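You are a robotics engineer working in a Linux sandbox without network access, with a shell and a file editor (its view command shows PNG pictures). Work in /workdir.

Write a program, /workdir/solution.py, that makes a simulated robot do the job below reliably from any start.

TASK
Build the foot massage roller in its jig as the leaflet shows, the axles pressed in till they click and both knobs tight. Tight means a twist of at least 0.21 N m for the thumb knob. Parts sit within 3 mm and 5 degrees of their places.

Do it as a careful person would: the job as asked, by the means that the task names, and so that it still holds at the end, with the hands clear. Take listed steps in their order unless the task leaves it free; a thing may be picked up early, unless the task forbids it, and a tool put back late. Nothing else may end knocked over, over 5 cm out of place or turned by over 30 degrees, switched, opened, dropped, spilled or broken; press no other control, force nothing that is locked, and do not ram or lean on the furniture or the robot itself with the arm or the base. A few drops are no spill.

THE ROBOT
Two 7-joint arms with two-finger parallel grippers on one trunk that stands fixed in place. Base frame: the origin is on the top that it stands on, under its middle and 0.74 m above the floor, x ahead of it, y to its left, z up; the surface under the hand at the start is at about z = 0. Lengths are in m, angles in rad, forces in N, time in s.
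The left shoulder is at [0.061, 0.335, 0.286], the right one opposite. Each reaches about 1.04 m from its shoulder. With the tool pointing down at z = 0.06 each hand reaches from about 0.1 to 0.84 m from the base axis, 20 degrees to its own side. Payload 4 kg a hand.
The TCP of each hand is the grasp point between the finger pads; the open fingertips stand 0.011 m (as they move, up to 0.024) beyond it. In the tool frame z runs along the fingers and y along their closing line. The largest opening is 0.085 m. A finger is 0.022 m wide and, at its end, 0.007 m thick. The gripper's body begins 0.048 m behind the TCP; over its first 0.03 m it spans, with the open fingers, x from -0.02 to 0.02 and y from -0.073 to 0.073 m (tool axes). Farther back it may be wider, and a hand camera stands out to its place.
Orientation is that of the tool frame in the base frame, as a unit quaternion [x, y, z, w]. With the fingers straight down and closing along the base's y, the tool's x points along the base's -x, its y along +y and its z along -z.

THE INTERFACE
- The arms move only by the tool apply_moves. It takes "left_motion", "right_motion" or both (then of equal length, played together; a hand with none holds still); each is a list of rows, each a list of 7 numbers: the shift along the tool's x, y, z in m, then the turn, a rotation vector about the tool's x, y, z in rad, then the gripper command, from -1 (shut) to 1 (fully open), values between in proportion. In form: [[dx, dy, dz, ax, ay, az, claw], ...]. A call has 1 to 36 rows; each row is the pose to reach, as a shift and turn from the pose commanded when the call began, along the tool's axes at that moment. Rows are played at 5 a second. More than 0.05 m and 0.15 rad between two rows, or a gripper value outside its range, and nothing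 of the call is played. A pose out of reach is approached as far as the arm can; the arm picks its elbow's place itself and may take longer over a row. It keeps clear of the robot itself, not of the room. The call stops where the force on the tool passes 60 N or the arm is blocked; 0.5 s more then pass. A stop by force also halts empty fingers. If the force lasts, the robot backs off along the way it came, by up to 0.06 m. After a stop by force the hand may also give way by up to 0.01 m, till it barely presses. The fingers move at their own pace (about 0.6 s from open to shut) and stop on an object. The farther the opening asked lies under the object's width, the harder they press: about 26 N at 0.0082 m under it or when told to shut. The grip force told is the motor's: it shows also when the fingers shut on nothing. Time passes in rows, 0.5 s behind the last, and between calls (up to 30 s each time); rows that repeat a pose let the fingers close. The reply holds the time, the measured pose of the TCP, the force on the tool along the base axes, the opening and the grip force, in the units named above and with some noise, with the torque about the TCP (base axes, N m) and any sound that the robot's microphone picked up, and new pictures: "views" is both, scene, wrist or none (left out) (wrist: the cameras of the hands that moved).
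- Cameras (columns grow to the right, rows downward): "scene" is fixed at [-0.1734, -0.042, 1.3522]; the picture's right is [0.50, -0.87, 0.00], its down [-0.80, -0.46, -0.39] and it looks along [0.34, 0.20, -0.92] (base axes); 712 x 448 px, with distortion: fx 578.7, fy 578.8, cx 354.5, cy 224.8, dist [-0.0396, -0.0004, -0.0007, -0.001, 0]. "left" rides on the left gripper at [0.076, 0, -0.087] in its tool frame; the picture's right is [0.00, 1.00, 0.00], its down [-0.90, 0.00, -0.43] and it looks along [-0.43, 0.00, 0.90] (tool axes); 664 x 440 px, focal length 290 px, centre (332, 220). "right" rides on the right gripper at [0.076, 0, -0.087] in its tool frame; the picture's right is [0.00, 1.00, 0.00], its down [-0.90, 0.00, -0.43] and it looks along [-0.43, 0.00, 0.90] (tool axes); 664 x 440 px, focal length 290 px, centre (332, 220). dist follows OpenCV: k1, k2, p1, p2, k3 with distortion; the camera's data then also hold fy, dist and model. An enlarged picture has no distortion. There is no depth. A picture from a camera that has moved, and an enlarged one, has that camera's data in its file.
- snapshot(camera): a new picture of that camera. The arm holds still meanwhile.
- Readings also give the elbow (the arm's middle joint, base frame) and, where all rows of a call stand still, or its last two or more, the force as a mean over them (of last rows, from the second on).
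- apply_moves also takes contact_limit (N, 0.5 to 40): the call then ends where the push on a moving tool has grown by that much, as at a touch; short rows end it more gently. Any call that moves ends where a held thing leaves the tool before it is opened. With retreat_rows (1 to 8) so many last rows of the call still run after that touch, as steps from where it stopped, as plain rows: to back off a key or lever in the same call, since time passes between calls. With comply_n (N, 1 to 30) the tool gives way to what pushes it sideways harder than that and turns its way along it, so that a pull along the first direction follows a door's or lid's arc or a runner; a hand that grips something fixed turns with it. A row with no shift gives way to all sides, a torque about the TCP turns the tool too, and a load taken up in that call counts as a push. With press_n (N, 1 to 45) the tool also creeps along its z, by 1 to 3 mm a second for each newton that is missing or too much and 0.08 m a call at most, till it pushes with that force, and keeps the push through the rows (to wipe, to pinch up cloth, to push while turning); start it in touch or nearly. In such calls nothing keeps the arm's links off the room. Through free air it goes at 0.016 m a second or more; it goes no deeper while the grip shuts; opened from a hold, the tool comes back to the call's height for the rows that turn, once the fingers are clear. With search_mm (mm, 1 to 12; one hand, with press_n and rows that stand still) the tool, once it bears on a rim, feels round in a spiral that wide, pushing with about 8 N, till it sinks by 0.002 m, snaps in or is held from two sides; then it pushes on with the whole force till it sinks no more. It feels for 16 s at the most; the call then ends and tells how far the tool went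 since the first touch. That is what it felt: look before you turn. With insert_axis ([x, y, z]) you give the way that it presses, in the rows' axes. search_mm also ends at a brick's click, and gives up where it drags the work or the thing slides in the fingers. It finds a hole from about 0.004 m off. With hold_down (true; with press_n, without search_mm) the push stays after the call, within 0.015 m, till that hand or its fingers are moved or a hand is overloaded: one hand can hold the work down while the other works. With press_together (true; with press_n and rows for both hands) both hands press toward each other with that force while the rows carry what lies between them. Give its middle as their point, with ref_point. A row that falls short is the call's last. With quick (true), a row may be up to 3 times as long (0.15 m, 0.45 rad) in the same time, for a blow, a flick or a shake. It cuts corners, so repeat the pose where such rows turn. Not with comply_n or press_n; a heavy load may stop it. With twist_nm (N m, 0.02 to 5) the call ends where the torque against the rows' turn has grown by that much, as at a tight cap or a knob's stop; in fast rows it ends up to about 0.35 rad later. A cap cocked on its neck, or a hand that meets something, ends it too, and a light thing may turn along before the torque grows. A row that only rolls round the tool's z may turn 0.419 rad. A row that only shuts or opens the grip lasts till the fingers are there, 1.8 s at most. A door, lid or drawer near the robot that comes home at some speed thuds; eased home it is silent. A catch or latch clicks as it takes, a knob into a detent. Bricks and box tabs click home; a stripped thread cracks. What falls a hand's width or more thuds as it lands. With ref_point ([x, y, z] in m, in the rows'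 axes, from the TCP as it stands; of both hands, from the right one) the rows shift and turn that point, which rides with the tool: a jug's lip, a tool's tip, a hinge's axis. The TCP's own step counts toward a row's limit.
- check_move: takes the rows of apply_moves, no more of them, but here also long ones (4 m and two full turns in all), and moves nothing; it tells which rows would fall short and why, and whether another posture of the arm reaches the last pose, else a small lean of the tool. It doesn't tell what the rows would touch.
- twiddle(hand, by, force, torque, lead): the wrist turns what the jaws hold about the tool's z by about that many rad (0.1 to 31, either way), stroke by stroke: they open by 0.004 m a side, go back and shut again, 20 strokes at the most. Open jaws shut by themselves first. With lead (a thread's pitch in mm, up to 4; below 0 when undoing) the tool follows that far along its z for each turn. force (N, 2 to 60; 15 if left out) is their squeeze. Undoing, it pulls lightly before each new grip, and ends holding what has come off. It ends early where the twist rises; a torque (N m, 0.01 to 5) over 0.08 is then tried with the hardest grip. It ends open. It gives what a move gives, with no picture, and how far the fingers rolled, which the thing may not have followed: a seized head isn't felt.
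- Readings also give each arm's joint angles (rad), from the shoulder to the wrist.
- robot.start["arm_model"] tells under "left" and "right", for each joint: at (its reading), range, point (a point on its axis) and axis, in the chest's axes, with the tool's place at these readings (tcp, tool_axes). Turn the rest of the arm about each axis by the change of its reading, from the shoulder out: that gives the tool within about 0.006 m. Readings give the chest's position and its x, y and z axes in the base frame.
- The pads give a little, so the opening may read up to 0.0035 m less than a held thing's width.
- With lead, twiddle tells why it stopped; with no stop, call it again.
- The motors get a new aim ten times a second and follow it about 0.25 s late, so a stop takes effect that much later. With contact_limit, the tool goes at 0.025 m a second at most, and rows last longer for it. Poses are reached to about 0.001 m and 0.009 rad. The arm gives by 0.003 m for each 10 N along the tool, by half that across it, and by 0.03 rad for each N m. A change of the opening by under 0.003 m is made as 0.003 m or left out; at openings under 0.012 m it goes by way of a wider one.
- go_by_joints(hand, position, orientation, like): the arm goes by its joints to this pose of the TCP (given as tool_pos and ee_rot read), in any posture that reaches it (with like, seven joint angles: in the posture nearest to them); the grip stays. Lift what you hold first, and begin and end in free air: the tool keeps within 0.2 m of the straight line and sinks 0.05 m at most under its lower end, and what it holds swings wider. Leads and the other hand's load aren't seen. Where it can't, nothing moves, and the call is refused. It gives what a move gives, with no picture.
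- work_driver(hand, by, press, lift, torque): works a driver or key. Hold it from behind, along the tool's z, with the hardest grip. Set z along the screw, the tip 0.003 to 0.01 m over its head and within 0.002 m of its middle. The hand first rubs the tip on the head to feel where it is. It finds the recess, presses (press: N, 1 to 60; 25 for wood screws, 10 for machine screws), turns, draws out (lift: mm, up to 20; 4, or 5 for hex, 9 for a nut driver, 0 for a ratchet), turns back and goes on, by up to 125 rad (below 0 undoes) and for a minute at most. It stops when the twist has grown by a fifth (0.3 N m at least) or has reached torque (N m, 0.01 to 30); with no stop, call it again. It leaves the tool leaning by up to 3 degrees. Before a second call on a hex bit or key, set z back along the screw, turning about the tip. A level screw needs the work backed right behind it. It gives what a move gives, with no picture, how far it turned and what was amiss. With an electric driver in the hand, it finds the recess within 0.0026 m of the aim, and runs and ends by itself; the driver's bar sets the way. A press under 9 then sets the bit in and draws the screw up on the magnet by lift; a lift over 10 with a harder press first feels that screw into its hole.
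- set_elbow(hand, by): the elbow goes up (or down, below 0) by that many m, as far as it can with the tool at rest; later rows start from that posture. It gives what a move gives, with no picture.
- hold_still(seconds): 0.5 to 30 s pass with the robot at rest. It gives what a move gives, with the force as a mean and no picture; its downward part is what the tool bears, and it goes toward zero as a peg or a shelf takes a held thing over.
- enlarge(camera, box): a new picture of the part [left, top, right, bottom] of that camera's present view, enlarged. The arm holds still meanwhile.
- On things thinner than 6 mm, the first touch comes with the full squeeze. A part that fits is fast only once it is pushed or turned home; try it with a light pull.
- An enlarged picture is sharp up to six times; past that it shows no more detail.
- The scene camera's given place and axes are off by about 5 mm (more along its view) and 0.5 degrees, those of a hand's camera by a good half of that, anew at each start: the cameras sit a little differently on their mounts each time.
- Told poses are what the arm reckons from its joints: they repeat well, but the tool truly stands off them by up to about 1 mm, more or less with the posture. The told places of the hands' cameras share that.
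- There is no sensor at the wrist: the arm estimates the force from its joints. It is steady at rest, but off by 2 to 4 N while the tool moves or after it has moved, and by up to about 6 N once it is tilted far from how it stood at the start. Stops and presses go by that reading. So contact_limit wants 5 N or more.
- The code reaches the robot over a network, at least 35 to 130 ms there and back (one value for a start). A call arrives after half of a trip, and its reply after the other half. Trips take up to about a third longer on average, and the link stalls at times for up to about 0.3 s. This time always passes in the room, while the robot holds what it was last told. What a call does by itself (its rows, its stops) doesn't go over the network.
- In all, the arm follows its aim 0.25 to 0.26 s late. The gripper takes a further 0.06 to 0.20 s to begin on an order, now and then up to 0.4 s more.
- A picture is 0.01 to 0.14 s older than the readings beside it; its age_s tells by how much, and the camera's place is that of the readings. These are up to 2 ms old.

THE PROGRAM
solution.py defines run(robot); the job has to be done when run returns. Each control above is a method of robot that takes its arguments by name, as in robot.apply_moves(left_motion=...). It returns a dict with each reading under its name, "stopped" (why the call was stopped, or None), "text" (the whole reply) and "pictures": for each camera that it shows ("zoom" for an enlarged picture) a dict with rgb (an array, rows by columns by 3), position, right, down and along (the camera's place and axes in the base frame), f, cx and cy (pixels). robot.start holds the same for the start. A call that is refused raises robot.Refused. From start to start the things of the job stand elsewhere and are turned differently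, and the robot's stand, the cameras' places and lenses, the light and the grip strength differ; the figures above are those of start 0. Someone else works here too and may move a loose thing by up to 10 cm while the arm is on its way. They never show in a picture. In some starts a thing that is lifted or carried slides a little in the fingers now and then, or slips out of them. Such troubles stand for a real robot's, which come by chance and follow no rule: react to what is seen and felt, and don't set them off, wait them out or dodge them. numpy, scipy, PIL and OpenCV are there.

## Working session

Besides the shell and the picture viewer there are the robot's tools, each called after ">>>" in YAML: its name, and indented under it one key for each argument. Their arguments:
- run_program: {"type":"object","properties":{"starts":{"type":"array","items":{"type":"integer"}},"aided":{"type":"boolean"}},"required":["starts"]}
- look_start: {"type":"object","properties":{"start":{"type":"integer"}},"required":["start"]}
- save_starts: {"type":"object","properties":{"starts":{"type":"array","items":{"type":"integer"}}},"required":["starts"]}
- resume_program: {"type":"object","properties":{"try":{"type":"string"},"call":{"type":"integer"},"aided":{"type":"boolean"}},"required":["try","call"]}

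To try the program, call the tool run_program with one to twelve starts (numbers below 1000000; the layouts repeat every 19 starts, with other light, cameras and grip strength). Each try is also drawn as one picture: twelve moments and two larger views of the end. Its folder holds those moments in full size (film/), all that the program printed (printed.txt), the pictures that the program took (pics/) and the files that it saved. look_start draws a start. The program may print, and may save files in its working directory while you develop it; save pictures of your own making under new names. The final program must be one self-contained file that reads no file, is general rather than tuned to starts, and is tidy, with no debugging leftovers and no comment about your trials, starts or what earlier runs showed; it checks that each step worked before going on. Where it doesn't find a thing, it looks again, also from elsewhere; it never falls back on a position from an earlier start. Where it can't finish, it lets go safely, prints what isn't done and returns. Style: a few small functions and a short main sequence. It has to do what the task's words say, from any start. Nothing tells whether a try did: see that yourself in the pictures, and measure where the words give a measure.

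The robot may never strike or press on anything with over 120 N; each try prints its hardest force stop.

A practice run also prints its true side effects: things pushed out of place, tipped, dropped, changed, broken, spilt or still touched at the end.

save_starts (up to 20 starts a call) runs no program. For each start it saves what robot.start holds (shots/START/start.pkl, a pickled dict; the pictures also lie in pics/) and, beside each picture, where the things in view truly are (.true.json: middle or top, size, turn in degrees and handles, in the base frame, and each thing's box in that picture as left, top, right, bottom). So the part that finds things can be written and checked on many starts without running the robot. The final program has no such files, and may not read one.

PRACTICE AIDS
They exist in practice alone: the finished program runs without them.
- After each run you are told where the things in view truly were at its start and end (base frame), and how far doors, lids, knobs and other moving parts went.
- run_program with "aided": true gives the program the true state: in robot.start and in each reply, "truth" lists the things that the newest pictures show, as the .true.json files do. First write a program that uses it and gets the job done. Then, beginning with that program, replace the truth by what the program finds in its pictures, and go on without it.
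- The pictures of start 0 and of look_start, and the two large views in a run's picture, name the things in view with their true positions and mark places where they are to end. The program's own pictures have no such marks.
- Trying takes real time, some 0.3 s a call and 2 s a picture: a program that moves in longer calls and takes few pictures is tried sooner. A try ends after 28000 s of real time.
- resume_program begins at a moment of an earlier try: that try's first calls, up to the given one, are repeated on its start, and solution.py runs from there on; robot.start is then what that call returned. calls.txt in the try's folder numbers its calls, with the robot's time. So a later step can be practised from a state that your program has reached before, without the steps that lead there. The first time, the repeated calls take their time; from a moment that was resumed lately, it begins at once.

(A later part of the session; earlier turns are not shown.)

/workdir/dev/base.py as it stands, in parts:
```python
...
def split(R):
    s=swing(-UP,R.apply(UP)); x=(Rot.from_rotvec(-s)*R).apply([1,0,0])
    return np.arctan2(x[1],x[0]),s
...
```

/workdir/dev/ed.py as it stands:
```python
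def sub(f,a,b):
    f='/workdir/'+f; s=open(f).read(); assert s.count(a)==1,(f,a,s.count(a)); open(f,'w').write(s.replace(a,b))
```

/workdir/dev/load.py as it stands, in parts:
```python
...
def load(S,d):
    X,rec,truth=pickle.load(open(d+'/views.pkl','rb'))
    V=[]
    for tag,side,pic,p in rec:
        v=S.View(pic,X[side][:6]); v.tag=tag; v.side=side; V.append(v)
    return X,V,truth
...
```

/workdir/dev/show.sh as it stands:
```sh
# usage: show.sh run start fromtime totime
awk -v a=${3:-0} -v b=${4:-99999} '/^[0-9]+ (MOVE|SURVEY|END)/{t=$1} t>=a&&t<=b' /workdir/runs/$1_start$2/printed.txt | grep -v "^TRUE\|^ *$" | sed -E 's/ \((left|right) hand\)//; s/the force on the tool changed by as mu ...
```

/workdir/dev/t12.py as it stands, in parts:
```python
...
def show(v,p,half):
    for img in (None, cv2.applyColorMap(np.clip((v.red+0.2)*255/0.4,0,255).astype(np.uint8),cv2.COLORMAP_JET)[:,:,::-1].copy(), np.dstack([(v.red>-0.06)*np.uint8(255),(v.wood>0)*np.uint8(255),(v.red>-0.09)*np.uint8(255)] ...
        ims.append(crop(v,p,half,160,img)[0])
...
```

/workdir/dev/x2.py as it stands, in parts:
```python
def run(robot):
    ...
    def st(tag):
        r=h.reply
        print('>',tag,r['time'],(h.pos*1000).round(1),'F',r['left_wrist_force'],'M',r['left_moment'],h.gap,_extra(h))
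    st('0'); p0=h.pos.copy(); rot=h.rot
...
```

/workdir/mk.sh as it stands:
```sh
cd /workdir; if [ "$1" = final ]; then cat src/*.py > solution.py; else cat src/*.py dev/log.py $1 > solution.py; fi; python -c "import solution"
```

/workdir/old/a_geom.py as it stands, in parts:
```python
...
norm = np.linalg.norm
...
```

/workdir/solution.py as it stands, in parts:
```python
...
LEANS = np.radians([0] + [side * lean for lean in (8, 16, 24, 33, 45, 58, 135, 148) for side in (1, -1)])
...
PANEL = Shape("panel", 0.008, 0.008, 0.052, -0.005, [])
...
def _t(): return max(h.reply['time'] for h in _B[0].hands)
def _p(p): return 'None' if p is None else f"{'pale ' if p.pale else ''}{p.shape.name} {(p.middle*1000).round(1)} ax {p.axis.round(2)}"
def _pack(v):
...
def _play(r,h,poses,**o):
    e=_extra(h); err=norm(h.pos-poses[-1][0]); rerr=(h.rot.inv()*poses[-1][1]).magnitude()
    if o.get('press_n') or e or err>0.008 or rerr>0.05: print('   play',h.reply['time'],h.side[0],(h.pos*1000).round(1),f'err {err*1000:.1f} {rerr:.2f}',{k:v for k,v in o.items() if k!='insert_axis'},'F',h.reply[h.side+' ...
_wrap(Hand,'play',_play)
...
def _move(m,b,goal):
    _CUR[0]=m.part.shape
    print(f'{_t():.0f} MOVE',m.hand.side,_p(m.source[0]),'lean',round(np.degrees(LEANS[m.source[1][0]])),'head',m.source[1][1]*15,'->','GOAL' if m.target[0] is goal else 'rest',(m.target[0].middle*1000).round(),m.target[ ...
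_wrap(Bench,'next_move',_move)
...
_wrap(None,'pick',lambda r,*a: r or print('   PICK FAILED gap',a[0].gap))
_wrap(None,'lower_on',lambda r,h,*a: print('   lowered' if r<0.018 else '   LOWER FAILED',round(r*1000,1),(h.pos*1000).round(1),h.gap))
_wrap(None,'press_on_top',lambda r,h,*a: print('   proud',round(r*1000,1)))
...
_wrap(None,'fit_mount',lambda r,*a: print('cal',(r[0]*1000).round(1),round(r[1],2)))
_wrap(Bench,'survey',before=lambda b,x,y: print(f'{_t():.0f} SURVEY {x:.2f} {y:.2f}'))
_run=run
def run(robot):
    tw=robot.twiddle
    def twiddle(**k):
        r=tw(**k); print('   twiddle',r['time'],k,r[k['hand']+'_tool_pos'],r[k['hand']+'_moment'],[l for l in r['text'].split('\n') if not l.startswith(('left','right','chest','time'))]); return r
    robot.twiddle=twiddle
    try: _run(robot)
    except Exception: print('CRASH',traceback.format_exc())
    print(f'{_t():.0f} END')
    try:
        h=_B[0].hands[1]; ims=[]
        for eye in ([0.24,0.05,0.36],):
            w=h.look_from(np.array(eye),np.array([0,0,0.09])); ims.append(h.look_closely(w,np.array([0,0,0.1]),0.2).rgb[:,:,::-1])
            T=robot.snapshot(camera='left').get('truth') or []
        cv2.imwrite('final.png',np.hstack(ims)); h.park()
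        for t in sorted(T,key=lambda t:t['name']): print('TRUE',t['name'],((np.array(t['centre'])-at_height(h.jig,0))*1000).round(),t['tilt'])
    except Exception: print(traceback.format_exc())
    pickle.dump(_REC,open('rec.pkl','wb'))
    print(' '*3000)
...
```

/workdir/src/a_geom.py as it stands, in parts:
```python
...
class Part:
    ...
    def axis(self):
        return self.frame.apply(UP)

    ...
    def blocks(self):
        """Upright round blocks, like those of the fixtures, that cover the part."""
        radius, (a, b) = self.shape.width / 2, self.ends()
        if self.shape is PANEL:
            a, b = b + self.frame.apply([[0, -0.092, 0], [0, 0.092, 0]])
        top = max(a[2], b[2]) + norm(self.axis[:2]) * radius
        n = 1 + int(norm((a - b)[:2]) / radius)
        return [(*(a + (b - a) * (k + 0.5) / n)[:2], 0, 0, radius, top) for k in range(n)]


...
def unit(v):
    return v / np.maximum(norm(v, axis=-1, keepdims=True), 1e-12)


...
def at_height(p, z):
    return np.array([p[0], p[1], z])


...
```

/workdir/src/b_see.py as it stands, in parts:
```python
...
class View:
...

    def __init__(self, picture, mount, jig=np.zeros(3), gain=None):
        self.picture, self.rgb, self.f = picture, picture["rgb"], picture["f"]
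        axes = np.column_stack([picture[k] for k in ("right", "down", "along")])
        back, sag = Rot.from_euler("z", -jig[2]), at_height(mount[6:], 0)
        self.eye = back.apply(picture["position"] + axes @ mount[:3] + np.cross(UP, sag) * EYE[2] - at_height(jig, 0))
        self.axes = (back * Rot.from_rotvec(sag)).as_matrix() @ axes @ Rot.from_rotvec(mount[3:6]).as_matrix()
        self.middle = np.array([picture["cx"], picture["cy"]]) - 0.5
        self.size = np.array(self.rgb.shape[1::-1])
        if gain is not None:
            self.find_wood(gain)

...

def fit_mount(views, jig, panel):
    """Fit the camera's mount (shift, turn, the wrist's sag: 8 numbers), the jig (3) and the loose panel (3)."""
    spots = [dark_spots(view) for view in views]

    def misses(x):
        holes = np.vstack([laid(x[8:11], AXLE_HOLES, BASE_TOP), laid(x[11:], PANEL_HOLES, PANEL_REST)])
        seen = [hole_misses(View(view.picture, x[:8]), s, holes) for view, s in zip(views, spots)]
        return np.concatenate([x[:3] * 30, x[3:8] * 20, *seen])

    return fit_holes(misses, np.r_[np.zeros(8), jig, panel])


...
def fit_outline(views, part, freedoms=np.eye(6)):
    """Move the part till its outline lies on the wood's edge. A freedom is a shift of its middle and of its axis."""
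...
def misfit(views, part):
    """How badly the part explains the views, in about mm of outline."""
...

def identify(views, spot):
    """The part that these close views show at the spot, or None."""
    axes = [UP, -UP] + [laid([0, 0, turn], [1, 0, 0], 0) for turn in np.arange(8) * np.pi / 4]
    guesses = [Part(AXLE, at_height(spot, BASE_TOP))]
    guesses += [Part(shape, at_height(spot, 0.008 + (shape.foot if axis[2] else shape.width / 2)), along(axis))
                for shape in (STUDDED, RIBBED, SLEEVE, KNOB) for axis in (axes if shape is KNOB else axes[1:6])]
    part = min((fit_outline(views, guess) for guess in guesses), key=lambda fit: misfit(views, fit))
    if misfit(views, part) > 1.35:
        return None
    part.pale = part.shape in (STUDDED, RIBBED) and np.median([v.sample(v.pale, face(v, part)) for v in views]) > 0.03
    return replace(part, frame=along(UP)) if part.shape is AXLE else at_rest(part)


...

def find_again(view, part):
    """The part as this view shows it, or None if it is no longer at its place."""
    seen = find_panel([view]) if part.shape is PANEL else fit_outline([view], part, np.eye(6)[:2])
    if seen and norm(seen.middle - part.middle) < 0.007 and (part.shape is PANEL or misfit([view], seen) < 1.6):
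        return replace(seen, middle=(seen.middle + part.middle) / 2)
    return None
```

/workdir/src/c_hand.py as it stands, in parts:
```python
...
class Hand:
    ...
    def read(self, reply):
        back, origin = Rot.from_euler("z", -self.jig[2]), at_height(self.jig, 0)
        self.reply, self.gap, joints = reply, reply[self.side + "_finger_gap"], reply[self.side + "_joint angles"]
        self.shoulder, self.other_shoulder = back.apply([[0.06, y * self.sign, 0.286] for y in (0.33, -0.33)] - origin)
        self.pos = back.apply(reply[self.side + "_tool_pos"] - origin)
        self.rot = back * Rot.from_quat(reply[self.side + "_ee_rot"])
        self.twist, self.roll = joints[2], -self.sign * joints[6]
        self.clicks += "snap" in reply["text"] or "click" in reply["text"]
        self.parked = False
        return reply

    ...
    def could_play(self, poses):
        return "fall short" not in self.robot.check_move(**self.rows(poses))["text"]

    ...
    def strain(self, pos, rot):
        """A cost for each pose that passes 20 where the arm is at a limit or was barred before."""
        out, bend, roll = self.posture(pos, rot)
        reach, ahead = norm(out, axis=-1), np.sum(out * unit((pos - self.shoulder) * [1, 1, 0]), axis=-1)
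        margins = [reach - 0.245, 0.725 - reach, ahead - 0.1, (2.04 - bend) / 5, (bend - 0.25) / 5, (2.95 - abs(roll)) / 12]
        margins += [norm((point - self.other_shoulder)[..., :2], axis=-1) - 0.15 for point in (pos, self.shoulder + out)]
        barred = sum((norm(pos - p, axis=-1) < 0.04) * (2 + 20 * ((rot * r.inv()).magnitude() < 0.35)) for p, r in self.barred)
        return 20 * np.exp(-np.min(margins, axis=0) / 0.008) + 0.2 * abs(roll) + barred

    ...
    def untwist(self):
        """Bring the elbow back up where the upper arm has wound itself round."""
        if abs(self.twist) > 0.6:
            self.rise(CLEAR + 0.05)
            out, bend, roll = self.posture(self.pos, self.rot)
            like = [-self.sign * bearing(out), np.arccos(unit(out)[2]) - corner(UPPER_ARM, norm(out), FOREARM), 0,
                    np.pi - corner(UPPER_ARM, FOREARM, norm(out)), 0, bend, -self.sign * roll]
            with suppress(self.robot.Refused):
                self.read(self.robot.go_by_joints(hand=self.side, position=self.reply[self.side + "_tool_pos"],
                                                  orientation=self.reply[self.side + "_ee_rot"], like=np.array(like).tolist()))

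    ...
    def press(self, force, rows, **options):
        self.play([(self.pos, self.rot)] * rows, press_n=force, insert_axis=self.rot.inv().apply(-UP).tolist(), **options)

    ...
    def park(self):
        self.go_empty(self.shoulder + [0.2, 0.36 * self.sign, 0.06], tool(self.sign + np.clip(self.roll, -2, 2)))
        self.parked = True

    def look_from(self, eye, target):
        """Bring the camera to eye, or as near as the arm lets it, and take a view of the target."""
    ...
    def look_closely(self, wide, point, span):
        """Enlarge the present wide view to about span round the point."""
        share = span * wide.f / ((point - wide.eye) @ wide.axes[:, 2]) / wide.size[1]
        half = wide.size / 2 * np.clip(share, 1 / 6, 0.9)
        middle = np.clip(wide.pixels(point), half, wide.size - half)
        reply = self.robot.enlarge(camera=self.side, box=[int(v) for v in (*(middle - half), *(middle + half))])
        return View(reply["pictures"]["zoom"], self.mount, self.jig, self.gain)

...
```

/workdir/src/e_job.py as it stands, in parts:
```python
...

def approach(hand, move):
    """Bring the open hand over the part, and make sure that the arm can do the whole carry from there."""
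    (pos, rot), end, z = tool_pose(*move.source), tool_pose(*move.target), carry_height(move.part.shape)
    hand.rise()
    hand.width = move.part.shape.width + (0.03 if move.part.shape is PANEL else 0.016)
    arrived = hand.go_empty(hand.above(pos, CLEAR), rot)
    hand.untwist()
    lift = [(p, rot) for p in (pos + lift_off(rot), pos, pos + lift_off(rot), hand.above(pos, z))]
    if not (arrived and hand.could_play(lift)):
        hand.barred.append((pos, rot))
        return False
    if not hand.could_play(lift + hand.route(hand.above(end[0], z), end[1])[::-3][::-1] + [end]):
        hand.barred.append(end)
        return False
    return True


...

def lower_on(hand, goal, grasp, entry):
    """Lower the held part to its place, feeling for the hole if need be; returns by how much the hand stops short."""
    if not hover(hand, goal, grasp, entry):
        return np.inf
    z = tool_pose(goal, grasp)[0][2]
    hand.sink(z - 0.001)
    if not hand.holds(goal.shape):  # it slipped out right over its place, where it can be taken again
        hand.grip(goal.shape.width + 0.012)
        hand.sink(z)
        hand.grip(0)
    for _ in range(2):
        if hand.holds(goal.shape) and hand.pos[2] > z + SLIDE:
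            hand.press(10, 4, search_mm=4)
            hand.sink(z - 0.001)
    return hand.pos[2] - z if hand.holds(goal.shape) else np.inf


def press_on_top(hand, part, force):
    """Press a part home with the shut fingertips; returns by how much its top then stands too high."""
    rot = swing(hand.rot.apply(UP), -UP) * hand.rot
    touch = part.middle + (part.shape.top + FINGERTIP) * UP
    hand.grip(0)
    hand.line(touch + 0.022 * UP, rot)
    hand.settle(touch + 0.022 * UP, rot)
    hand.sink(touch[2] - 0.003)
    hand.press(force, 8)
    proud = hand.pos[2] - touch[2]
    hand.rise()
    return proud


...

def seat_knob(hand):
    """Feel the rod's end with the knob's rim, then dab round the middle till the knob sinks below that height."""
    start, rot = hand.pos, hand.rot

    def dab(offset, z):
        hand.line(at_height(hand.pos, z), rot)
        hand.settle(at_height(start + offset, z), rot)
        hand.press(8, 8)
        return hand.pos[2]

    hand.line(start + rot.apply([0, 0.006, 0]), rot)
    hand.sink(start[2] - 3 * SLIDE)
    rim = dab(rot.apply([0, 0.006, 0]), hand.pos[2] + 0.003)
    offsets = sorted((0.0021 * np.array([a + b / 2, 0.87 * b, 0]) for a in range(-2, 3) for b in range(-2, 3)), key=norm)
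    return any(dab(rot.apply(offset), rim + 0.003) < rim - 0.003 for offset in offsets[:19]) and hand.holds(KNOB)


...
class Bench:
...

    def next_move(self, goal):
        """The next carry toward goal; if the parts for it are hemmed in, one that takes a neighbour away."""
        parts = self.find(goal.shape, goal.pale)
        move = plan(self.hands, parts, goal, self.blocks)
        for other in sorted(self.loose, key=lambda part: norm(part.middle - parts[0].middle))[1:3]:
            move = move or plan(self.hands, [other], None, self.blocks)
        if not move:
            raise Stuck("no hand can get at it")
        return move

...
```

```bash
cd /workdir/dev; W=250 sh show.sh 012 38 | grep -v "hand \(shut\|over\)\|again\|seen\|lowered" | grep -m1 -B3 -A4 "PICK F"; python - <<'E'
import pickle,numpy as np
s=pickle.load(open('/workdir/shots/0/start.pkl','rb'))
print(s['arm_model']['right'])
E
```

```text
 play 451.6 r [-50.5 139.4 209.9] err 123.5 0.52 {} F [0.0, 0.8, -0.3] gap 0.052 [] [1.59, 0.922, 0.705, 0.852, -0.696, 1.447, -0.634]
 play 452.7 r [-50.7 140.1 207.7] err 171.5 0.52 cl10 F [0.3, 0.5, 0.0] gap 0.052 [] 
 play 454.6 r [-50.6 140.1 208. ] err 121.3 0.52 {} F [0.3, 0.5, 0.0] gap 0.052 [] [1.59, 0.925, 0.703, 0.85, -0.696, 1.445, -0.634]
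 PICK FAILED gap 0.052
455 SURVEY -0.09 0.18
492 MOVE right pale ribbed roller [-85.9 180.5 20.9] ax [-0.41 -0.05 0.91] lean 45 head 165 -> rest [180. -348. 27.] head 270
 play 511.1 r [-72.7 176. 211.6] err 114.9 0.01 {} F [0.6, 1.5, 0.9] gap 0.052 [] [1.438, 1.073, 0.714, 0.55, -0.998, 1.658, -1.22]
 play 512.1 r [-72.5 176. 211.7] err 168.5 0.01 cl10 F [0.6, 1.5, 0.9] gap 0.052 [] 
{'at': [0.79762, 0.39689, -0.0281, 1.46625, 0.01169, 1.27845, 2.31448], 'range': [[-3.05433, 3.05433], [-2.19911, 2.19911], [-3.05433, 3.05433], [0.03491, 2.53073], [-3.05433, 3.05433], [-2.04204, 2.04204], [-3.05433, 3.05433]], 'point': [[0.06, -0.33, -0.1283], [0.0638, -0.3338, 0.0], [0.1252, -0.28, 0.1941], [0.1773, -0.2175, 0.3882], [0.3078, -0.0663, 0.3282], [0.3764, 0.0085, 0.2977], [0.3763, 0.0086, 0.1302]], 'axis': [[0.0, 0.0, 1.0], [-0.7157, 0.6984, 0.0], [-0.2699, -0.2766, -0.9223], [-0.7336, 0.6795, 0.0109], [-0.6485, -0.7047, 0.288], [-0.7359, 0.6771, -0.0003], [-0.0003, 0.0001, 1.0]], 'slides': [False, False, False, False, False, False, False], 'tcp': [0.3763, 0.0086, -0.0118], 'tool_axes': [[-1.0, 0.0002, -0.0003], [0.0002, 1.0, -0.0001], [0.0003, -0.0001, -1.0]]}
```

```bash
cd /workdir/dev; python - <<'E'
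from ed import sub
sub('src/c_hand.py',"""        margins += [norm((point - self.other_shoulder)[..., :2], axis=-1) - 0.15 for point in (pos, self.shoulder + out)]
""","""        margins += [norm((p - self.other_shoulder)[..., :2], axis=-1) - room for p, room in ((pos, 0.11), (self.shoulder + out, 0.135))]
""")
sub('src/a_geom.py',"""        top = max(a[2], b[2]) + norm(self.axis[:2]) * radius
        n = 1 + int(norm((a - b)[:2]) / radius)
        return [(*(a + (b - a) * (k + 0.5) / n)[:2], 0, 0, radius, top) for k in range(n)]
""","""        top, length = max(a[2], b[2]) + norm(self.axis[:2]) * radius, norm((b - a)[:2])
        inset = unit((b - a)[:2]) * min(length / 2, 0.8 * radius)
        return [(*spot, 0, 0, radius, top) for spot in np.linspace(a[:2] + inset, b[:2] - inset, 1 + int(length / radius))]
""")
sub('src/a_geom.py',"[[0, -0.092, 0], [0, 0.092, 0]]","[[0, -0.11, 0], [0, 0.11, 0]]")
E
python dry.py 6 0 10 2
```

```text
6 AX AX-8 ax st-8 ri-16 ST ST RI st-16> st58 st ri ST8 RI33 sl sl pa ? ? 13s
0 ax ax ax ST8 RI8 ST ST8 RI8 st-16 ST16 ST24> RI-122> RI33 ST8 RI16 SL16 SL PA KN KN 17s
10 AX8 AX8 AX ST8 RI8 ST ST8 RI8 ST24 ST RI ST RI8 SL8 SL PA ? ? 11s
2 ax-8 ax ax ST24 RI8 ST8 ST-16 RI16 ST33> st ST8 RI8 ST16 RI8 SL16 SL pa KN KN-148> KN-45> KN 17s
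```

```bash
cd /workdir; cat > dev/log.py <<'E'


# ======== development logging
import pickle, traceback
np.set_printoptions(suppress=True, linewidth=250)
_REC=[]; _B=[None]
def _t(): return max(h.reply['time'] for h in _B[0].hands)
def _p(p): return 'None' if p is None else f"{'pale ' if p.pale else ''}{p.shape.name} {(p.middle*1000).round(1)} ax {p.axis.round(2)}"
def _pack(v):
    p=dict(v.picture); p['rgb']=cv2.imencode('.png',p['rgb'])[1]; return p
def _wrap(owner,name,after=None,before=None):
    f=getattr(owner,name) if owner else globals()[name]
    def g(*a,**k):
        if before: before(*a,**k)
        r=f(*a,**k)
        if after: after(r,*a,**k)
        return r
    if owner: setattr(owner,name,g)
    else: globals()[name]=g
def _x(r): return [l for l in r['text'].split('\n') if not l.startswith(('left','right','chest','time'))]
def _play(r,h,poses,**o):
    e=_x(h.reply); err=norm(h.pos-poses[-1][0]); rerr=(h.rot.inv()*poses[-1][1]).magnitude()
    if o.get('press_n') or e or err>0.008 or rerr>0.05: print('   play',h.reply['time'],h.side[0],(h.pos*1000).round(1),f'err {err*1000:.1f} {rerr:.2f}',{k:v for k,v in o.items() if k!='insert_axis'},'F',h.reply[h.side+'_wrist_force'],'gap',h.gap,e, h.reply[h.side+'_joint angles'] if not o else '')
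_wrap(Hand,'play',_play)
_CUR=[None]
def _move(m,b,goal):
    _CUR[0]=m.part.shape
    print(f'{_t():.0f} MOVE',m.hand.side,_p(m.source[0]),'lean',round(np.degrees(LEANS[m.source[1][0]])),'head',m.source[1][1]*15,'->','GOAL' if m.target[0] is goal else 'rest',(m.target[0].middle*1000).round(),m.target[0].axis.round(1),'head',m.target[1][1]*15)
_wrap(Bench,'next_move',_move)
_wrap(Bench,'__init__',lambda r,b,robot:_B.__setitem__(0,b))
_wrap(None,'approach',lambda r,h,m: r or print('   APPROACH FAILED',(h.pos*1000).round(),h.reply[h.side+'_joint angles'],(h.barred[-1][0]*1000).round()))
_wrap(None,'pick',lambda r,*a: r or print('   PICK FAILED gap',a[0].gap))
_wrap(None,'lower_on',lambda r,h,*a: print('   lowered' if r<0.018 else '   LOWER FAILED',round(r*1000,1),(h.pos*1000).round(1),h.gap,np.round(h.reply[h.side+'_joint angles'],1)))
_wrap(None,'press_on_top',lambda r,h,*a: print('   proud',round(r*1000,1)))
_wrap(None,'seat_knob',lambda r,h,*a: print('   seated' if r else '   SEAT FAILED',(h.pos*1000).round(1)))
def _again(r,v,p):
    s=None if p.shape is PANEL else fit_outline([v],p,np.eye(6)[:2])
    print('   again',r and ((r.middle-p.middle)*1000).round(1),s and round(misfit([v],s),2))
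    h=[h for h in _B[0].hands if norm(h.pos-v.eye)<0.13][0]
    if not r: _REC.append(dict(kind='again',cal=(h.mount,h.jig,h.gain),wide=_pack(v),shape=p.shape.name,middle=p.middle,axis=p.axis,ok=bool(r),time=_t()))
_wrap(None,'find_again',_again)
def _ident(r,V,s):
    print('   seen',s[:2].round(3),len(V),_p(r),r and round(misfit(V,r),2))
_wrap(None,'identify',_ident)
_wrap(None,'fit_mount',lambda r,*a: print('cal',(r[0]*1000).round(1),round(r[1],2)))
_wrap(Bench,'survey',before=lambda b,x,y: print(f'{_t():.0f} SURVEY {x:.2f} {y:.2f}'))
_run=run
def _spy(robot,name,show):
    f=getattr(robot,name)
    def g(**k):
        try: r=f(**k)
        except robot.Refused as e: print('   REFUSED',name,e); raise
        show(r,k); return r
    setattr(robot,name,g)
def run(robot):
    _spy(robot,'twiddle',lambda r,k: print('   twiddle',r['time'],k,r[k['hand']+'_tool_pos'],r[k['hand']+'_moment'],_x(r)))
    _spy(robot,'go_by_joints',lambda r,k: print('   JOINTS',r['time'],np.round(k['like'],2),r[k['hand']+'_joint angles'],_x(r)))
    _spy(robot,'check_move',lambda r,k: 'fall short' in r['text'] and print('   CHECK',r['text'][:400].replace('\n',' ')))
    try: _run(robot)
    except Exception: print('CRASH',traceback.format_exc())
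    print(f'{_t():.0f} END')
    try:
        h=_B[0].hands[1]; ims=[]
        for eye in ([0.24,0.05,0.36],):
            w=h.look_from(np.array(eye),np.array([0,0,0.09])); ims.append(h.look_closely(w,np.array([0,0,0.1]),0.2).rgb[:,:,::-1])
            T=robot.snapshot(camera='left').get('truth') or []
        cv2.imwrite('final.png',np.hstack(ims)); h.park()
        for t in sorted(T,key=lambda t:t['name']): print('TRUE',t['name'],((np.array(t['centre'])-at_height(h.jig,0))*1000).round(),t['tilt'])
    except Exception: print(traceback.format_exc())
    pickle.dump(_REC,open('rec.pkl','wb'))
    print(' '*3000)
E
sh mk.sh
```

```text
(no output)
```

>>> run_program:
  starts: [57,60,63,64,67,68,71,78]
  aided: true

```text
start 57: the program ran to its end; ended at 1246 s after 583 calls; force stops 0; side effects: none; picture: runs/016_start57/film.png
truly, at the start (base frame, m): side panel middle [0.367, 0.188, 0.034], turned -90.0 degrees; dark studded roller middle [0.414, 0.567, 0.032], turned -93.0 degrees; pale studded roller middle [0.159, 0.44, 0.032], turned -160.0 degrees; dark ribbed roller middle [0.297, 0.428, 0.027], turned -42.0 degrees; pale ribbed roller middle [0.136, 0.368, 0.02], turned 19.0 degrees; pale ribbed roller middle [0.387, 0.515, 0.027], turned 100.0 degrees; dark ribbed roller middle [0.227, 0.442, 0.027], turned -114.0 degrees; pale studded roller middle [0.453, 0.5, 0.032], turned 146.0 degrees; dark studded roller middle [0.24, 0.378, 0.032], turned -102.0 degrees; pale studded roller middle [0.433, 0.412, 0.032], turned -159.0 degrees; spacer sleeve middle [0.362, -0.032, 0.069], turned -90.0 degrees; spacer sleeve middle [0.362, -0.112, 0.069], turned -90.0 degrees; roller axle middle [0.277, -0.012, 0.085], turned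 -90.0 degrees; roller axle middle [0.277, -0.077, 0.085], turned -90.0 degrees; roller axle middle [0.277, -0.142, 0.085], turned -90.0 degrees; thumb knob middle [0.208, -0.017, 0.025], turned -143.0 degrees
truly, at the end (base frame, m): side panel middle [0.222, 0.188, 0.148], turned -89.0 degrees; pale studded roller middle [0.232, 0.235, 0.121], turned -160.0 degrees; dark studded roller middle [0.232, 0.235, 0.085], turned 179.0 degrees; pale studded roller middle [0.233, 0.142, 0.121], turned 66.0 degrees; dark ribbed roller middle [0.232, 0.189, 0.045], turned -131.0 degrees; pale ribbed roller middle [0.233, 0.189, 0.099], turned -105.0 degrees; pale ribbed roller middle [0.233, 0.189, 0.072], turned 14.0 degrees; dark ribbed roller middle [0.233, 0.189, 0.125], turned 127.0 degrees; pale studded roller middle [0.232, 0.234, 0.05], turned 83.0 degrees; dark studded roller middle [0.233, 0.142, 0.085], turned 72.0 degrees; pale studded roller middle [0.232, 0.143, 0.05], turned 107.0 degrees; spacer sleeve middle [0.217, 0.282, 0.085], turned -105.0 degrees; spacer sleeve middle [0.219, 0.095, 0.085], turned -96.0 degrees; roller axle middle [0.233, 0.235, 0.085], turned -74.0 degrees; roller axle middle [0.233, 0.189, 0.085], turned -59.0 degrees; roller axle middle [0.233, 0.143, 0.085], turned -59.0 degrees

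start 60: the program ran to its end; ended at 1548 s after 1070 calls; force stops 0; side effects: none; picture: runs/016_start60/film.png
truly, at the start (base frame, m): side panel middle [0.417, 0.088, 0.034], turned -90.0 degrees; pale studded roller middle [0.176, 0.474, 0.018], turned -136.0 degrees; dark studded roller middle [0.475, 0.356, 0.032], turned 32.0 degrees; pale studded roller middle [0.166, 0.324, 0.017], turned 81.0 degrees; dark ribbed roller middle [0.38, 0.353, 0.027], turned 61.0 degrees; pale ribbed roller middle [0.281, 0.25, 0.027], turned 149.0 degrees; pale ribbed roller middle [0.406, 0.435, 0.027], turned -172.0 degrees; dark ribbed roller middle [0.3, 0.363, 0.027], turned -68.0 degrees; pale studded roller middle [0.323, 0.435, 0.032], turned -91.0 degrees; dark studded roller middle [0.214, 0.243, 0.032], turned 95.0 degrees; pale studded roller middle [0.489, 0.417, 0.032], turned -109.0 degrees; spacer sleeve middle [0.412, -0.132, 0.069], turned -90.0 degrees; spacer sleeve middle [0.412, -0.212, 0.069], turned -90.0 degrees; roller axle middle [0.327, -0.112, 0.085], turned -90.0 degrees; roller axle middle [0.327, -0.177, 0.085], turned -90.0 degrees; roller axle middle [0.327, -0.242, 0.085], turned -90.0 degrees
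truly, at the end (base frame, m): side panel middle [0.363, 0.078, 0.029], turned -90.0 degrees; pale studded roller middle [0.282, 0.135, 0.121], turned 73.0 degrees; dark studded roller middle [0.283, 0.135, 0.085], turned -61.0 degrees; pale studded roller middle [0.282, 0.043, 0.121], turned 169.0 degrees; dark ribbed roller middle [0.282, 0.089, 0.045], turned 14.0 degrees; pale ribbed roller middle [0.282, 0.088, 0.099], turned 114.0 degrees; pale ribbed roller middle [0.283, 0.088, 0.072], turned 54.0 degrees; dark ribbed roller middle [0.283, 0.088, 0.125], turned -144.0 degrees; pale studded roller middle [0.283, 0.043, 0.05], turned 114.0 degrees; dark studded roller middle [0.282, 0.042, 0.085], turned 96.0 degrees; pale studded roller middle [0.282, 0.134, 0.05], turned 151.0 degrees; spacer sleeve middle [0.268, 0.182, 0.085], turned -66.0 degrees; spacer sleeve middle [0.267, -0.006, 0.085], turned -111.0 degrees; roller axle middle [0.282, 0.134, 0.085], turned -60.0 degrees; roller axle middle [0.282, 0.088, 0.085], turned -60.0 degrees; roller axle middle [0.282, 0.042, 0.085], turned -45.0 degrees

start 63: the program ran to its end; ended at 1487 s after 714 calls; force stops 0; side effects: none; picture: runs/016_start63/film.png
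truly, at the start (base frame, m): side panel middle [0.417, -0.012, 0.034], turned -90.0 degrees; pale studded roller middle [0.164, 0.238, 0.018], turned 115.0 degrees; dark studded roller middle [0.494, 0.214, 0.032], turned 43.0 degrees; pale studded roller middle [0.222, 0.314, 0.032], turned -132.0 degrees; dark ribbed roller middle [0.355, 0.323, 0.027], turned 114.0 degrees; pale ribbed roller middle [0.269, 0.151, 0.027], turned 159.0 degrees; pale ribbed roller middle [0.463, 0.299, 0.027], turned 18.0 degrees; dark ribbed roller middle [0.151, 0.347, 0.013], turned -29.0 degrees; pale studded roller middle [0.43, 0.36, 0.032], turned -167.0 degrees; dark studded roller middle [0.16, 0.2, 0.017], turned 95.0 degrees; pale studded roller middle [0.357, 0.384, 0.032], turned 96.0 degrees; spacer sleeve middle [0.412, -0.232, 0.069], turned -90.0 degrees; spacer sleeve middle [0.412, -0.312, 0.069], turned -90.0 degrees; roller axle middle [0.327, -0.212, 0.085], turned -90.0 degrees; roller axle middle [0.327, -0.277, 0.085], turned -90.0 degrees; roller axle middle [0.327, -0.342, 0.085], turned -90.0 degrees
truly, at the end (base frame, m): side panel middle [0.272, -0.013, 0.148], turned -90.0 degrees; pale studded roller middle [0.283, 0.034, 0.121], turned 41.0 degrees; dark studded roller middle [0.283, 0.034, 0.085], turned 0.0 degrees; pale studded roller middle [0.283, 0.034, 0.05], turned -176.0 degrees; dark ribbed roller middle [0.282, -0.012, 0.045], turned 167.0 degrees; pale ribbed roller middle [0.283, -0.013, 0.099], turned 110.0 degrees; pale ribbed roller middle [0.283, -0.012, 0.072], turned -56.0 degrees; dark ribbed roller middle [0.283, -0.012, 0.125], turned -123.0 degrees; pale studded roller middle [0.283, -0.059, 0.05], turned 115.0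 degrees; dark studded roller middle [0.284, -0.058, 0.085], turned -5.0 degrees; pale studded roller middle [0.284, -0.058, 0.121], turned 5.0 degrees; spacer sleeve middle [0.268, 0.081, 0.085], turned -36.0 degrees; spacer sleeve middle [0.269, -0.107, 0.085], turned -45.0 degrees; roller axle middle [0.283, 0.033, 0.085], turned -45.0 degrees; roller axle middle [0.283, -0.013, 0.085], turned -45.0 degrees; roller axle middle [0.283, -0.059, 0.085], turned -45.0 degrees

start 64: the program ran to its end; ended at 1386 s after 656 calls; force stops 0; side effects: none; picture: runs/016_start64/film.png
truly, at the start (base frame, m): side panel middle [0.417, 0.188, 0.034], turned -90.0 degrees; dark studded roller middle [0.409, 0.57, 0.032], turned 90.0 degrees; pale studded roller middle [0.214, 0.414, 0.032], turned 163.0 degrees; dark ribbed roller middle [0.449, 0.424, 0.027], turned 60.0 degrees; pale ribbed roller middle [0.322, 0.364, 0.027], turned -90.0 degrees; pale ribbed roller middle [0.354, 0.574, 0.027], turned -65.0 degrees; dark ribbed roller middle [0.239, 0.598, 0.027], turned -173.0 degrees; pale studded roller middle [0.467, 0.508, 0.032], turned 39.0 degrees; dark studded roller middle [0.167, 0.351, 0.017], turned -92.0 degrees; pale studded roller middle [0.322, 0.432, 0.032], turned -90.0 degrees; spacer sleeve middle [0.412, -0.032, 0.069], turned -90.0 degrees; spacer sleeve middle [0.412, -0.112, 0.069], turned -90.0 degrees; roller axle middle [0.327, -0.012, 0.085], turned -90.0 degrees; roller axle middle [0.327, -0.077, 0.085], turned -90.0 degrees; roller axle middle [0.327, -0.142, 0.085], turned -90.0 degrees; thumb knob middle [0.156, -0.09, 0.011], turned -155.0 degrees
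truly, at the end (base frame, m): side panel middle [0.272, 0.189, 0.148], turned -90.0 degrees; pale studded roller middle [0.283, 0.143, 0.121], turned 125.0 degrees; dark studded roller middle [0.282, 0.235, 0.085], turned 4.0 degrees; pale studded roller middle [0.282, 0.235, 0.121], turned 59.0 degrees; dark ribbed roller middle [0.283, 0.189, 0.045], turned -24.0 degrees; pale ribbed roller middle [0.283, 0.189, 0.099], turned 179.0 degrees; pale ribbed roller middle [0.283, 0.189, 0.072], turned 180.0 degrees; dark ribbed roller middle [0.283, 0.189, 0.125], turned 53.0 degrees; pale studded roller middle [0.282, 0.235, 0.05], turned -59.0 degrees; dark studded roller middle [0.283, 0.143, 0.085], turned -78.0 degrees; pale studded roller middle [0.283, 0.143, 0.05], turned 141.0 degrees; spacer sleeve middle [0.267, 0.283, 0.085], turned -88.0 degrees; spacer sleeve middle [0.268, 0.095, 0.085], turned -119.0 degrees; roller axle middle [0.283, 0.235, 0.085], turned -59.0 degrees; roller axle middle [0.283, 0.189, 0.085], turned -75.0 degrees; roller axle middle [0.283, 0.143, 0.085], turned -60.0 degrees

start 67: the program ran to its end; ended at 1101 s after 505 calls; force stops 0; side effects: none; picture: runs/016_start67/film.png
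truly, at the start (base frame, m): side panel middle [0.417, 0.288, 0.034], turned -90.0 degrees; pale studded roller middle [0.298, 0.504, 0.032], turned -144.0 degrees; dark studded roller middle [0.493, 0.564, 0.032], turned 27.0 degrees; pale studded roller middle [0.292, 0.613, 0.032], turned -96.0 degrees; dark ribbed roller middle [0.43, 0.544, 0.027], turned 113.0 degrees; pale ribbed roller middle [0.303, 0.441, 0.027], turned 76.0 degrees; pale ribbed roller middle [0.384, 0.615, 0.027], turned 78.0 degrees; dark ribbed roller middle [0.169, 0.616, 0.013], turned 24.0 degrees; pale studded roller middle [0.373, 0.695, 0.032], turned -112.0 degrees; dark studded roller middle [0.145, 0.447, 0.018], turned -5.0 degrees; pale studded roller middle [0.358, 0.545, 0.032], turned -78.0 degrees; spacer sleeve middle [0.412, 0.068, 0.069], turned -90.0 degrees; spacer sleeve middle [0.412, -0.012, 0.069], turned -90.0 degrees; roller axle middle [0.327, 0.088, 0.085], turned -90.0 degrees; roller axle middle [0.327, 0.023, 0.085], turned -90.0 degrees; roller axle middle [0.327, -0.042, 0.085], turned -90.0 degrees
truly, at the end (base frame, m): side panel middle [0.272, 0.287, 0.148], turned -90.0 degrees; pale studded roller middle [0.283, 0.334, 0.05], turned 117.0 degrees; dark studded roller middle [0.284, 0.333, 0.085], turned -135.0 degrees; pale studded roller middle [0.284, 0.333, 0.121], turned -51.0 degrees; dark ribbed roller middle [0.283, 0.287, 0.045], turned 18.0 degrees; pale ribbed roller middle [0.284, 0.287, 0.072], turned -47.0 degrees; pale ribbed roller middle [0.283, 0.287, 0.099], turned 2.0 degrees; dark ribbed roller middle [0.283, 0.288, 0.125], turned -51.0 degrees; pale studded roller middle [0.283, 0.241, 0.121], turned 83.0 degrees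; dark studded roller middle [0.283, 0.242, 0.085], turned 27.0 degrees; pale studded roller middle [0.283, 0.241, 0.05], turned 177.0 degrees; spacer sleeve middle [0.268, 0.381, 0.085], turned -7.0 degrees; spacer sleeve middle [0.267, 0.193, 0.085], turned -120.0 degrees; roller axle middle [0.283, 0.334, 0.085], turned -60.0 degrees; roller axle middle [0.283, 0.288, 0.085], turned -75.0 degrees; roller axle middle [0.283, 0.242, 0.085], turned -105.0 degrees

start 68: the program ran to its end; ended at 1432 s after 736 calls; force stops 0; side effects: none; picture: runs/016_start68/film.png
truly, at the start (base frame, m): side panel middle [0.417, 0.188, 0.034], turned -90.0 degrees; pale studded roller middle [0.174, 0.498, 0.018], turned 72.0 degrees; dark studded roller middle [0.322, 0.5, 0.032], turned -90.0 degrees; dark ribbed roller middle [0.498, 0.436, 0.027], turned 110.0 degrees; pale ribbed roller middle [0.322, 0.364, 0.027], turned -90.0 degrees; pale ribbed roller middle [0.458, 0.518, 0.027], turned 30.0 degrees; dark ribbed roller middle [0.266, 0.446, 0.027], turned -126.0 degrees; pale studded roller middle [0.402, 0.459, 0.032], turned 68.0 degrees; dark studded roller middle [0.203, 0.345, 0.032], turned -57.0 degrees; pale studded roller middle [0.38, 0.58, 0.032], turned -164.0 degrees; spacer sleeve middle [0.412, -0.032, 0.069], turned -90.0 degrees; spacer sleeve middle [0.412, -0.112, 0.069], turned -90.0 degrees; roller axle middle [0.327, -0.012, 0.085], turned -90.0 degrees; roller axle middle [0.327, -0.077, 0.085], turned -90.0 degrees; roller axle middle [0.327, -0.142, 0.085], turned -90.0 degrees; thumb knob middle [0.188, -0.16, 0.017], turned 85.0 degrees
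truly, at the end (base frame, m): side panel middle [0.272, 0.188, 0.148], turned -90.0 degrees; pale studded roller middle [0.283, 0.143, 0.121], turned 15.0 degrees; dark studded roller middle [0.283, 0.235, 0.085], turned 169.0 degrees; pale studded roller middle [0.283, 0.234, 0.121], turned 155.0 degrees; dark ribbed roller middle [0.283, 0.189, 0.125], turned 21.0 degrees; pale ribbed roller middle [0.283, 0.188, 0.099], turned 178.0 degrees; pale ribbed roller middle [0.283, 0.189, 0.072], turned -78.0 degrees; dark ribbed roller middle [0.283, 0.189, 0.045], turned 151.0 degrees; pale studded roller middle [0.283, 0.234, 0.05], turned -63.0 degrees; dark studded roller middle [0.283, 0.143, 0.085], turned -105.0 degrees; pale studded roller middle [0.283, 0.143, 0.05], turned 106.0 degrees; spacer sleeve middle [0.267, 0.283, 0.085], turned -89.0 degrees; spacer sleeve middle [0.268, 0.095, 0.085], turned -120.0 degrees; roller axle middle [0.283, 0.235, 0.085], turned -60.0 degrees; roller axle middle [0.283, 0.189, 0.085], turned -75.0 degrees; roller axle middle [0.283, 0.143, 0.085], turned -59.0 degrees

start 71: the program ran to its end; ended at 1025 s after 648 calls; force stops 0; side effects: none; picture: runs/016_start71/film.png
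truly, at the start (base frame, m): side panel middle [0.367, 0.238, 0.034], turned -90.0 degrees; dark studded roller middle [0.272, 0.55, 0.032], turned -90.0 degrees; dark ribbed roller middle [0.296, 0.497, 0.027], turned -173.0 degrees; pale ribbed roller middle [0.252, 0.427, 0.027], turned 33.0 degrees; pale ribbed roller middle [0.341, 0.597, 0.027], turned -162.0 degrees; pale studded roller middle [0.272, 0.618, 0.032], turned -90.0 degrees; pale studded roller middle [0.415, 0.502, 0.032], turned 179.0 degrees; spacer sleeve middle [0.362, 0.018, 0.069], turned -90.0 degrees; spacer sleeve middle [0.362, -0.062, 0.069], turned -90.0 degrees; roller axle middle [0.277, 0.038, 0.085], turned -90.0 degrees; roller axle middle [0.277, -0.027, 0.085], turned -90.0 degrees; roller axle middle [0.277, -0.092, 0.085], turned -90.0 degrees; thumb knob middle [0.174, -0.14, 0.025], turned -90.0 degrees; thumb knob middle [0.136, -0.062, 0.011], turned 135.0 degrees; purple face cloth middle [0.556, -0.071, 0.027], its own corners [[0.58, 0.042, 0.003], [0.615, -0.077, 0.005], [0.519, -0.184, 0.003], [0.616, -0.049, 0.039]], 22% lying open; roller work board middle [0.307, 0.238, 0.018], turned -90.0 degrees
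truly, at the end (base frame, m): side panel middle [0.367, 0.238, 0.034], turned -90.0 degrees; pale studded roller middle [0.234, 0.192, 0.121], turned -107.0 degrees; dark studded roller middle [0.234, 0.285, 0.085], turned -115.0 degrees; pale studded roller middle [0.233, 0.284, 0.121], turned 24.0 degrees; dark ribbed roller middle [0.234, 0.237, 0.045], turned 48.0 degrees; pale ribbed roller middle [0.234, 0.239, 0.072], turned -37.0 degrees; pale ribbed roller middle [0.233, 0.238, 0.099], turned 92.0 degrees; dark ribbed roller middle [0.233, 0.238, 0.125], turned 103.0 degrees; pale studded roller middle [0.233, 0.192, 0.05], turned 111.0 degrees; dark studded roller middle [0.233, 0.192, 0.085], turned 168.0 degrees; pale studded roller middle [0.234, 0.284, 0.05], turned 152.0 degrees; spacer sleeve middle [0.32, 0.338, 0.023], turned -17.0 degrees; spacer sleeve middle [0.219, 0.332, 0.085], turned -1.0 degrees; roller axle middle [0.233, 0.284, 0.085], turned -45.0 degrees; roller axle middle [0.233, 0.238, 0.085], turned -53.0 degrees; roller axle middle [0.233, 0.192, 0.085], turned -60.0 degrees

start 78: the program ran to its end; ended at 1458 s after 683 calls; force stops 0; side effects: none; picture: runs/016_start78/film.png
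truly, at the start (base frame, m): side panel middle [0.367, 0.238, 0.034], turned -90.0 degrees; dark studded roller middle [0.433, 0.473, 0.032], turned -128.0 degrees; pale studded roller middle [0.192, 0.482, 0.032], turned -90.0 degrees; dark ribbed roller middle [0.321, 0.474, 0.027], turned 28.0 degrees; pale ribbed roller middle [0.272, 0.414, 0.027], turned -90.0 degrees; pale ribbed roller middle [0.324, 0.532, 0.027], turned -82.0 degrees; dark ribbed roller middle [0.222, 0.566, 0.027], turned -108.0 degrees; pale studded roller middle [0.326, 0.612, 0.032], turned -32.0 degrees; pale studded roller middle [0.401, 0.612, 0.032], turned -47.0 degrees; spacer sleeve middle [0.362, 0.018, 0.069], turned -90.0 degrees; spacer sleeve middle [0.362, -0.062, 0.069], turned -90.0 degrees; roller axle middle [0.277, 0.038, 0.085], turned -90.0 degrees; roller axle middle [0.277, -0.027, 0.085], turned -90.0 degrees; roller axle middle [0.277, -0.092, 0.085], turned -90.0 degrees; thumb knob middle [0.114, -0.07, 0.011], turned 58.0 degrees; thumb knob middle [0.211, -0.174, 0.025], turned 31.0 degrees
truly, at the end (base frame, m): side panel middle [0.222, 0.238, 0.148], turned -90.0 degrees; pale studded roller middle [0.233, 0.192, 0.121], turned -70.0 degrees; dark studded roller middle [0.233, 0.284, 0.085], turned 25.0 degrees; pale studded roller middle [0.232, 0.283, 0.05], turned -130.0 degrees; dark ribbed roller middle [0.233, 0.238, 0.045], turned -100.0 degrees; pale ribbed roller middle [0.232, 0.237, 0.072], turned 175.0 degrees; pale ribbed roller middle [0.233, 0.238, 0.099], turned 173.0 degrees; dark ribbed roller middle [0.233, 0.238, 0.125], turned 116.0 degrees; pale studded roller middle [0.233, 0.192, 0.05], turned -174.0 degrees; dark studded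 roller middle [0.233, 0.191, 0.085], turned -141.0 degrees; pale studded roller middle [0.233, 0.283, 0.121], turned -137.0 degrees; spacer sleeve middle [0.218, 0.332, 0.085], turned 0.0 degrees; spacer sleeve middle [0.218, 0.143, 0.085], turned -120.0 degrees; roller axle middle [0.233, 0.284, 0.085], turned -45.0 degrees; roller axle middle [0.233, 0.238, 0.085], turned -75.0 degrees; roller axle middle [0.233, 0.192, 0.085], turned -60.0 degrees
```

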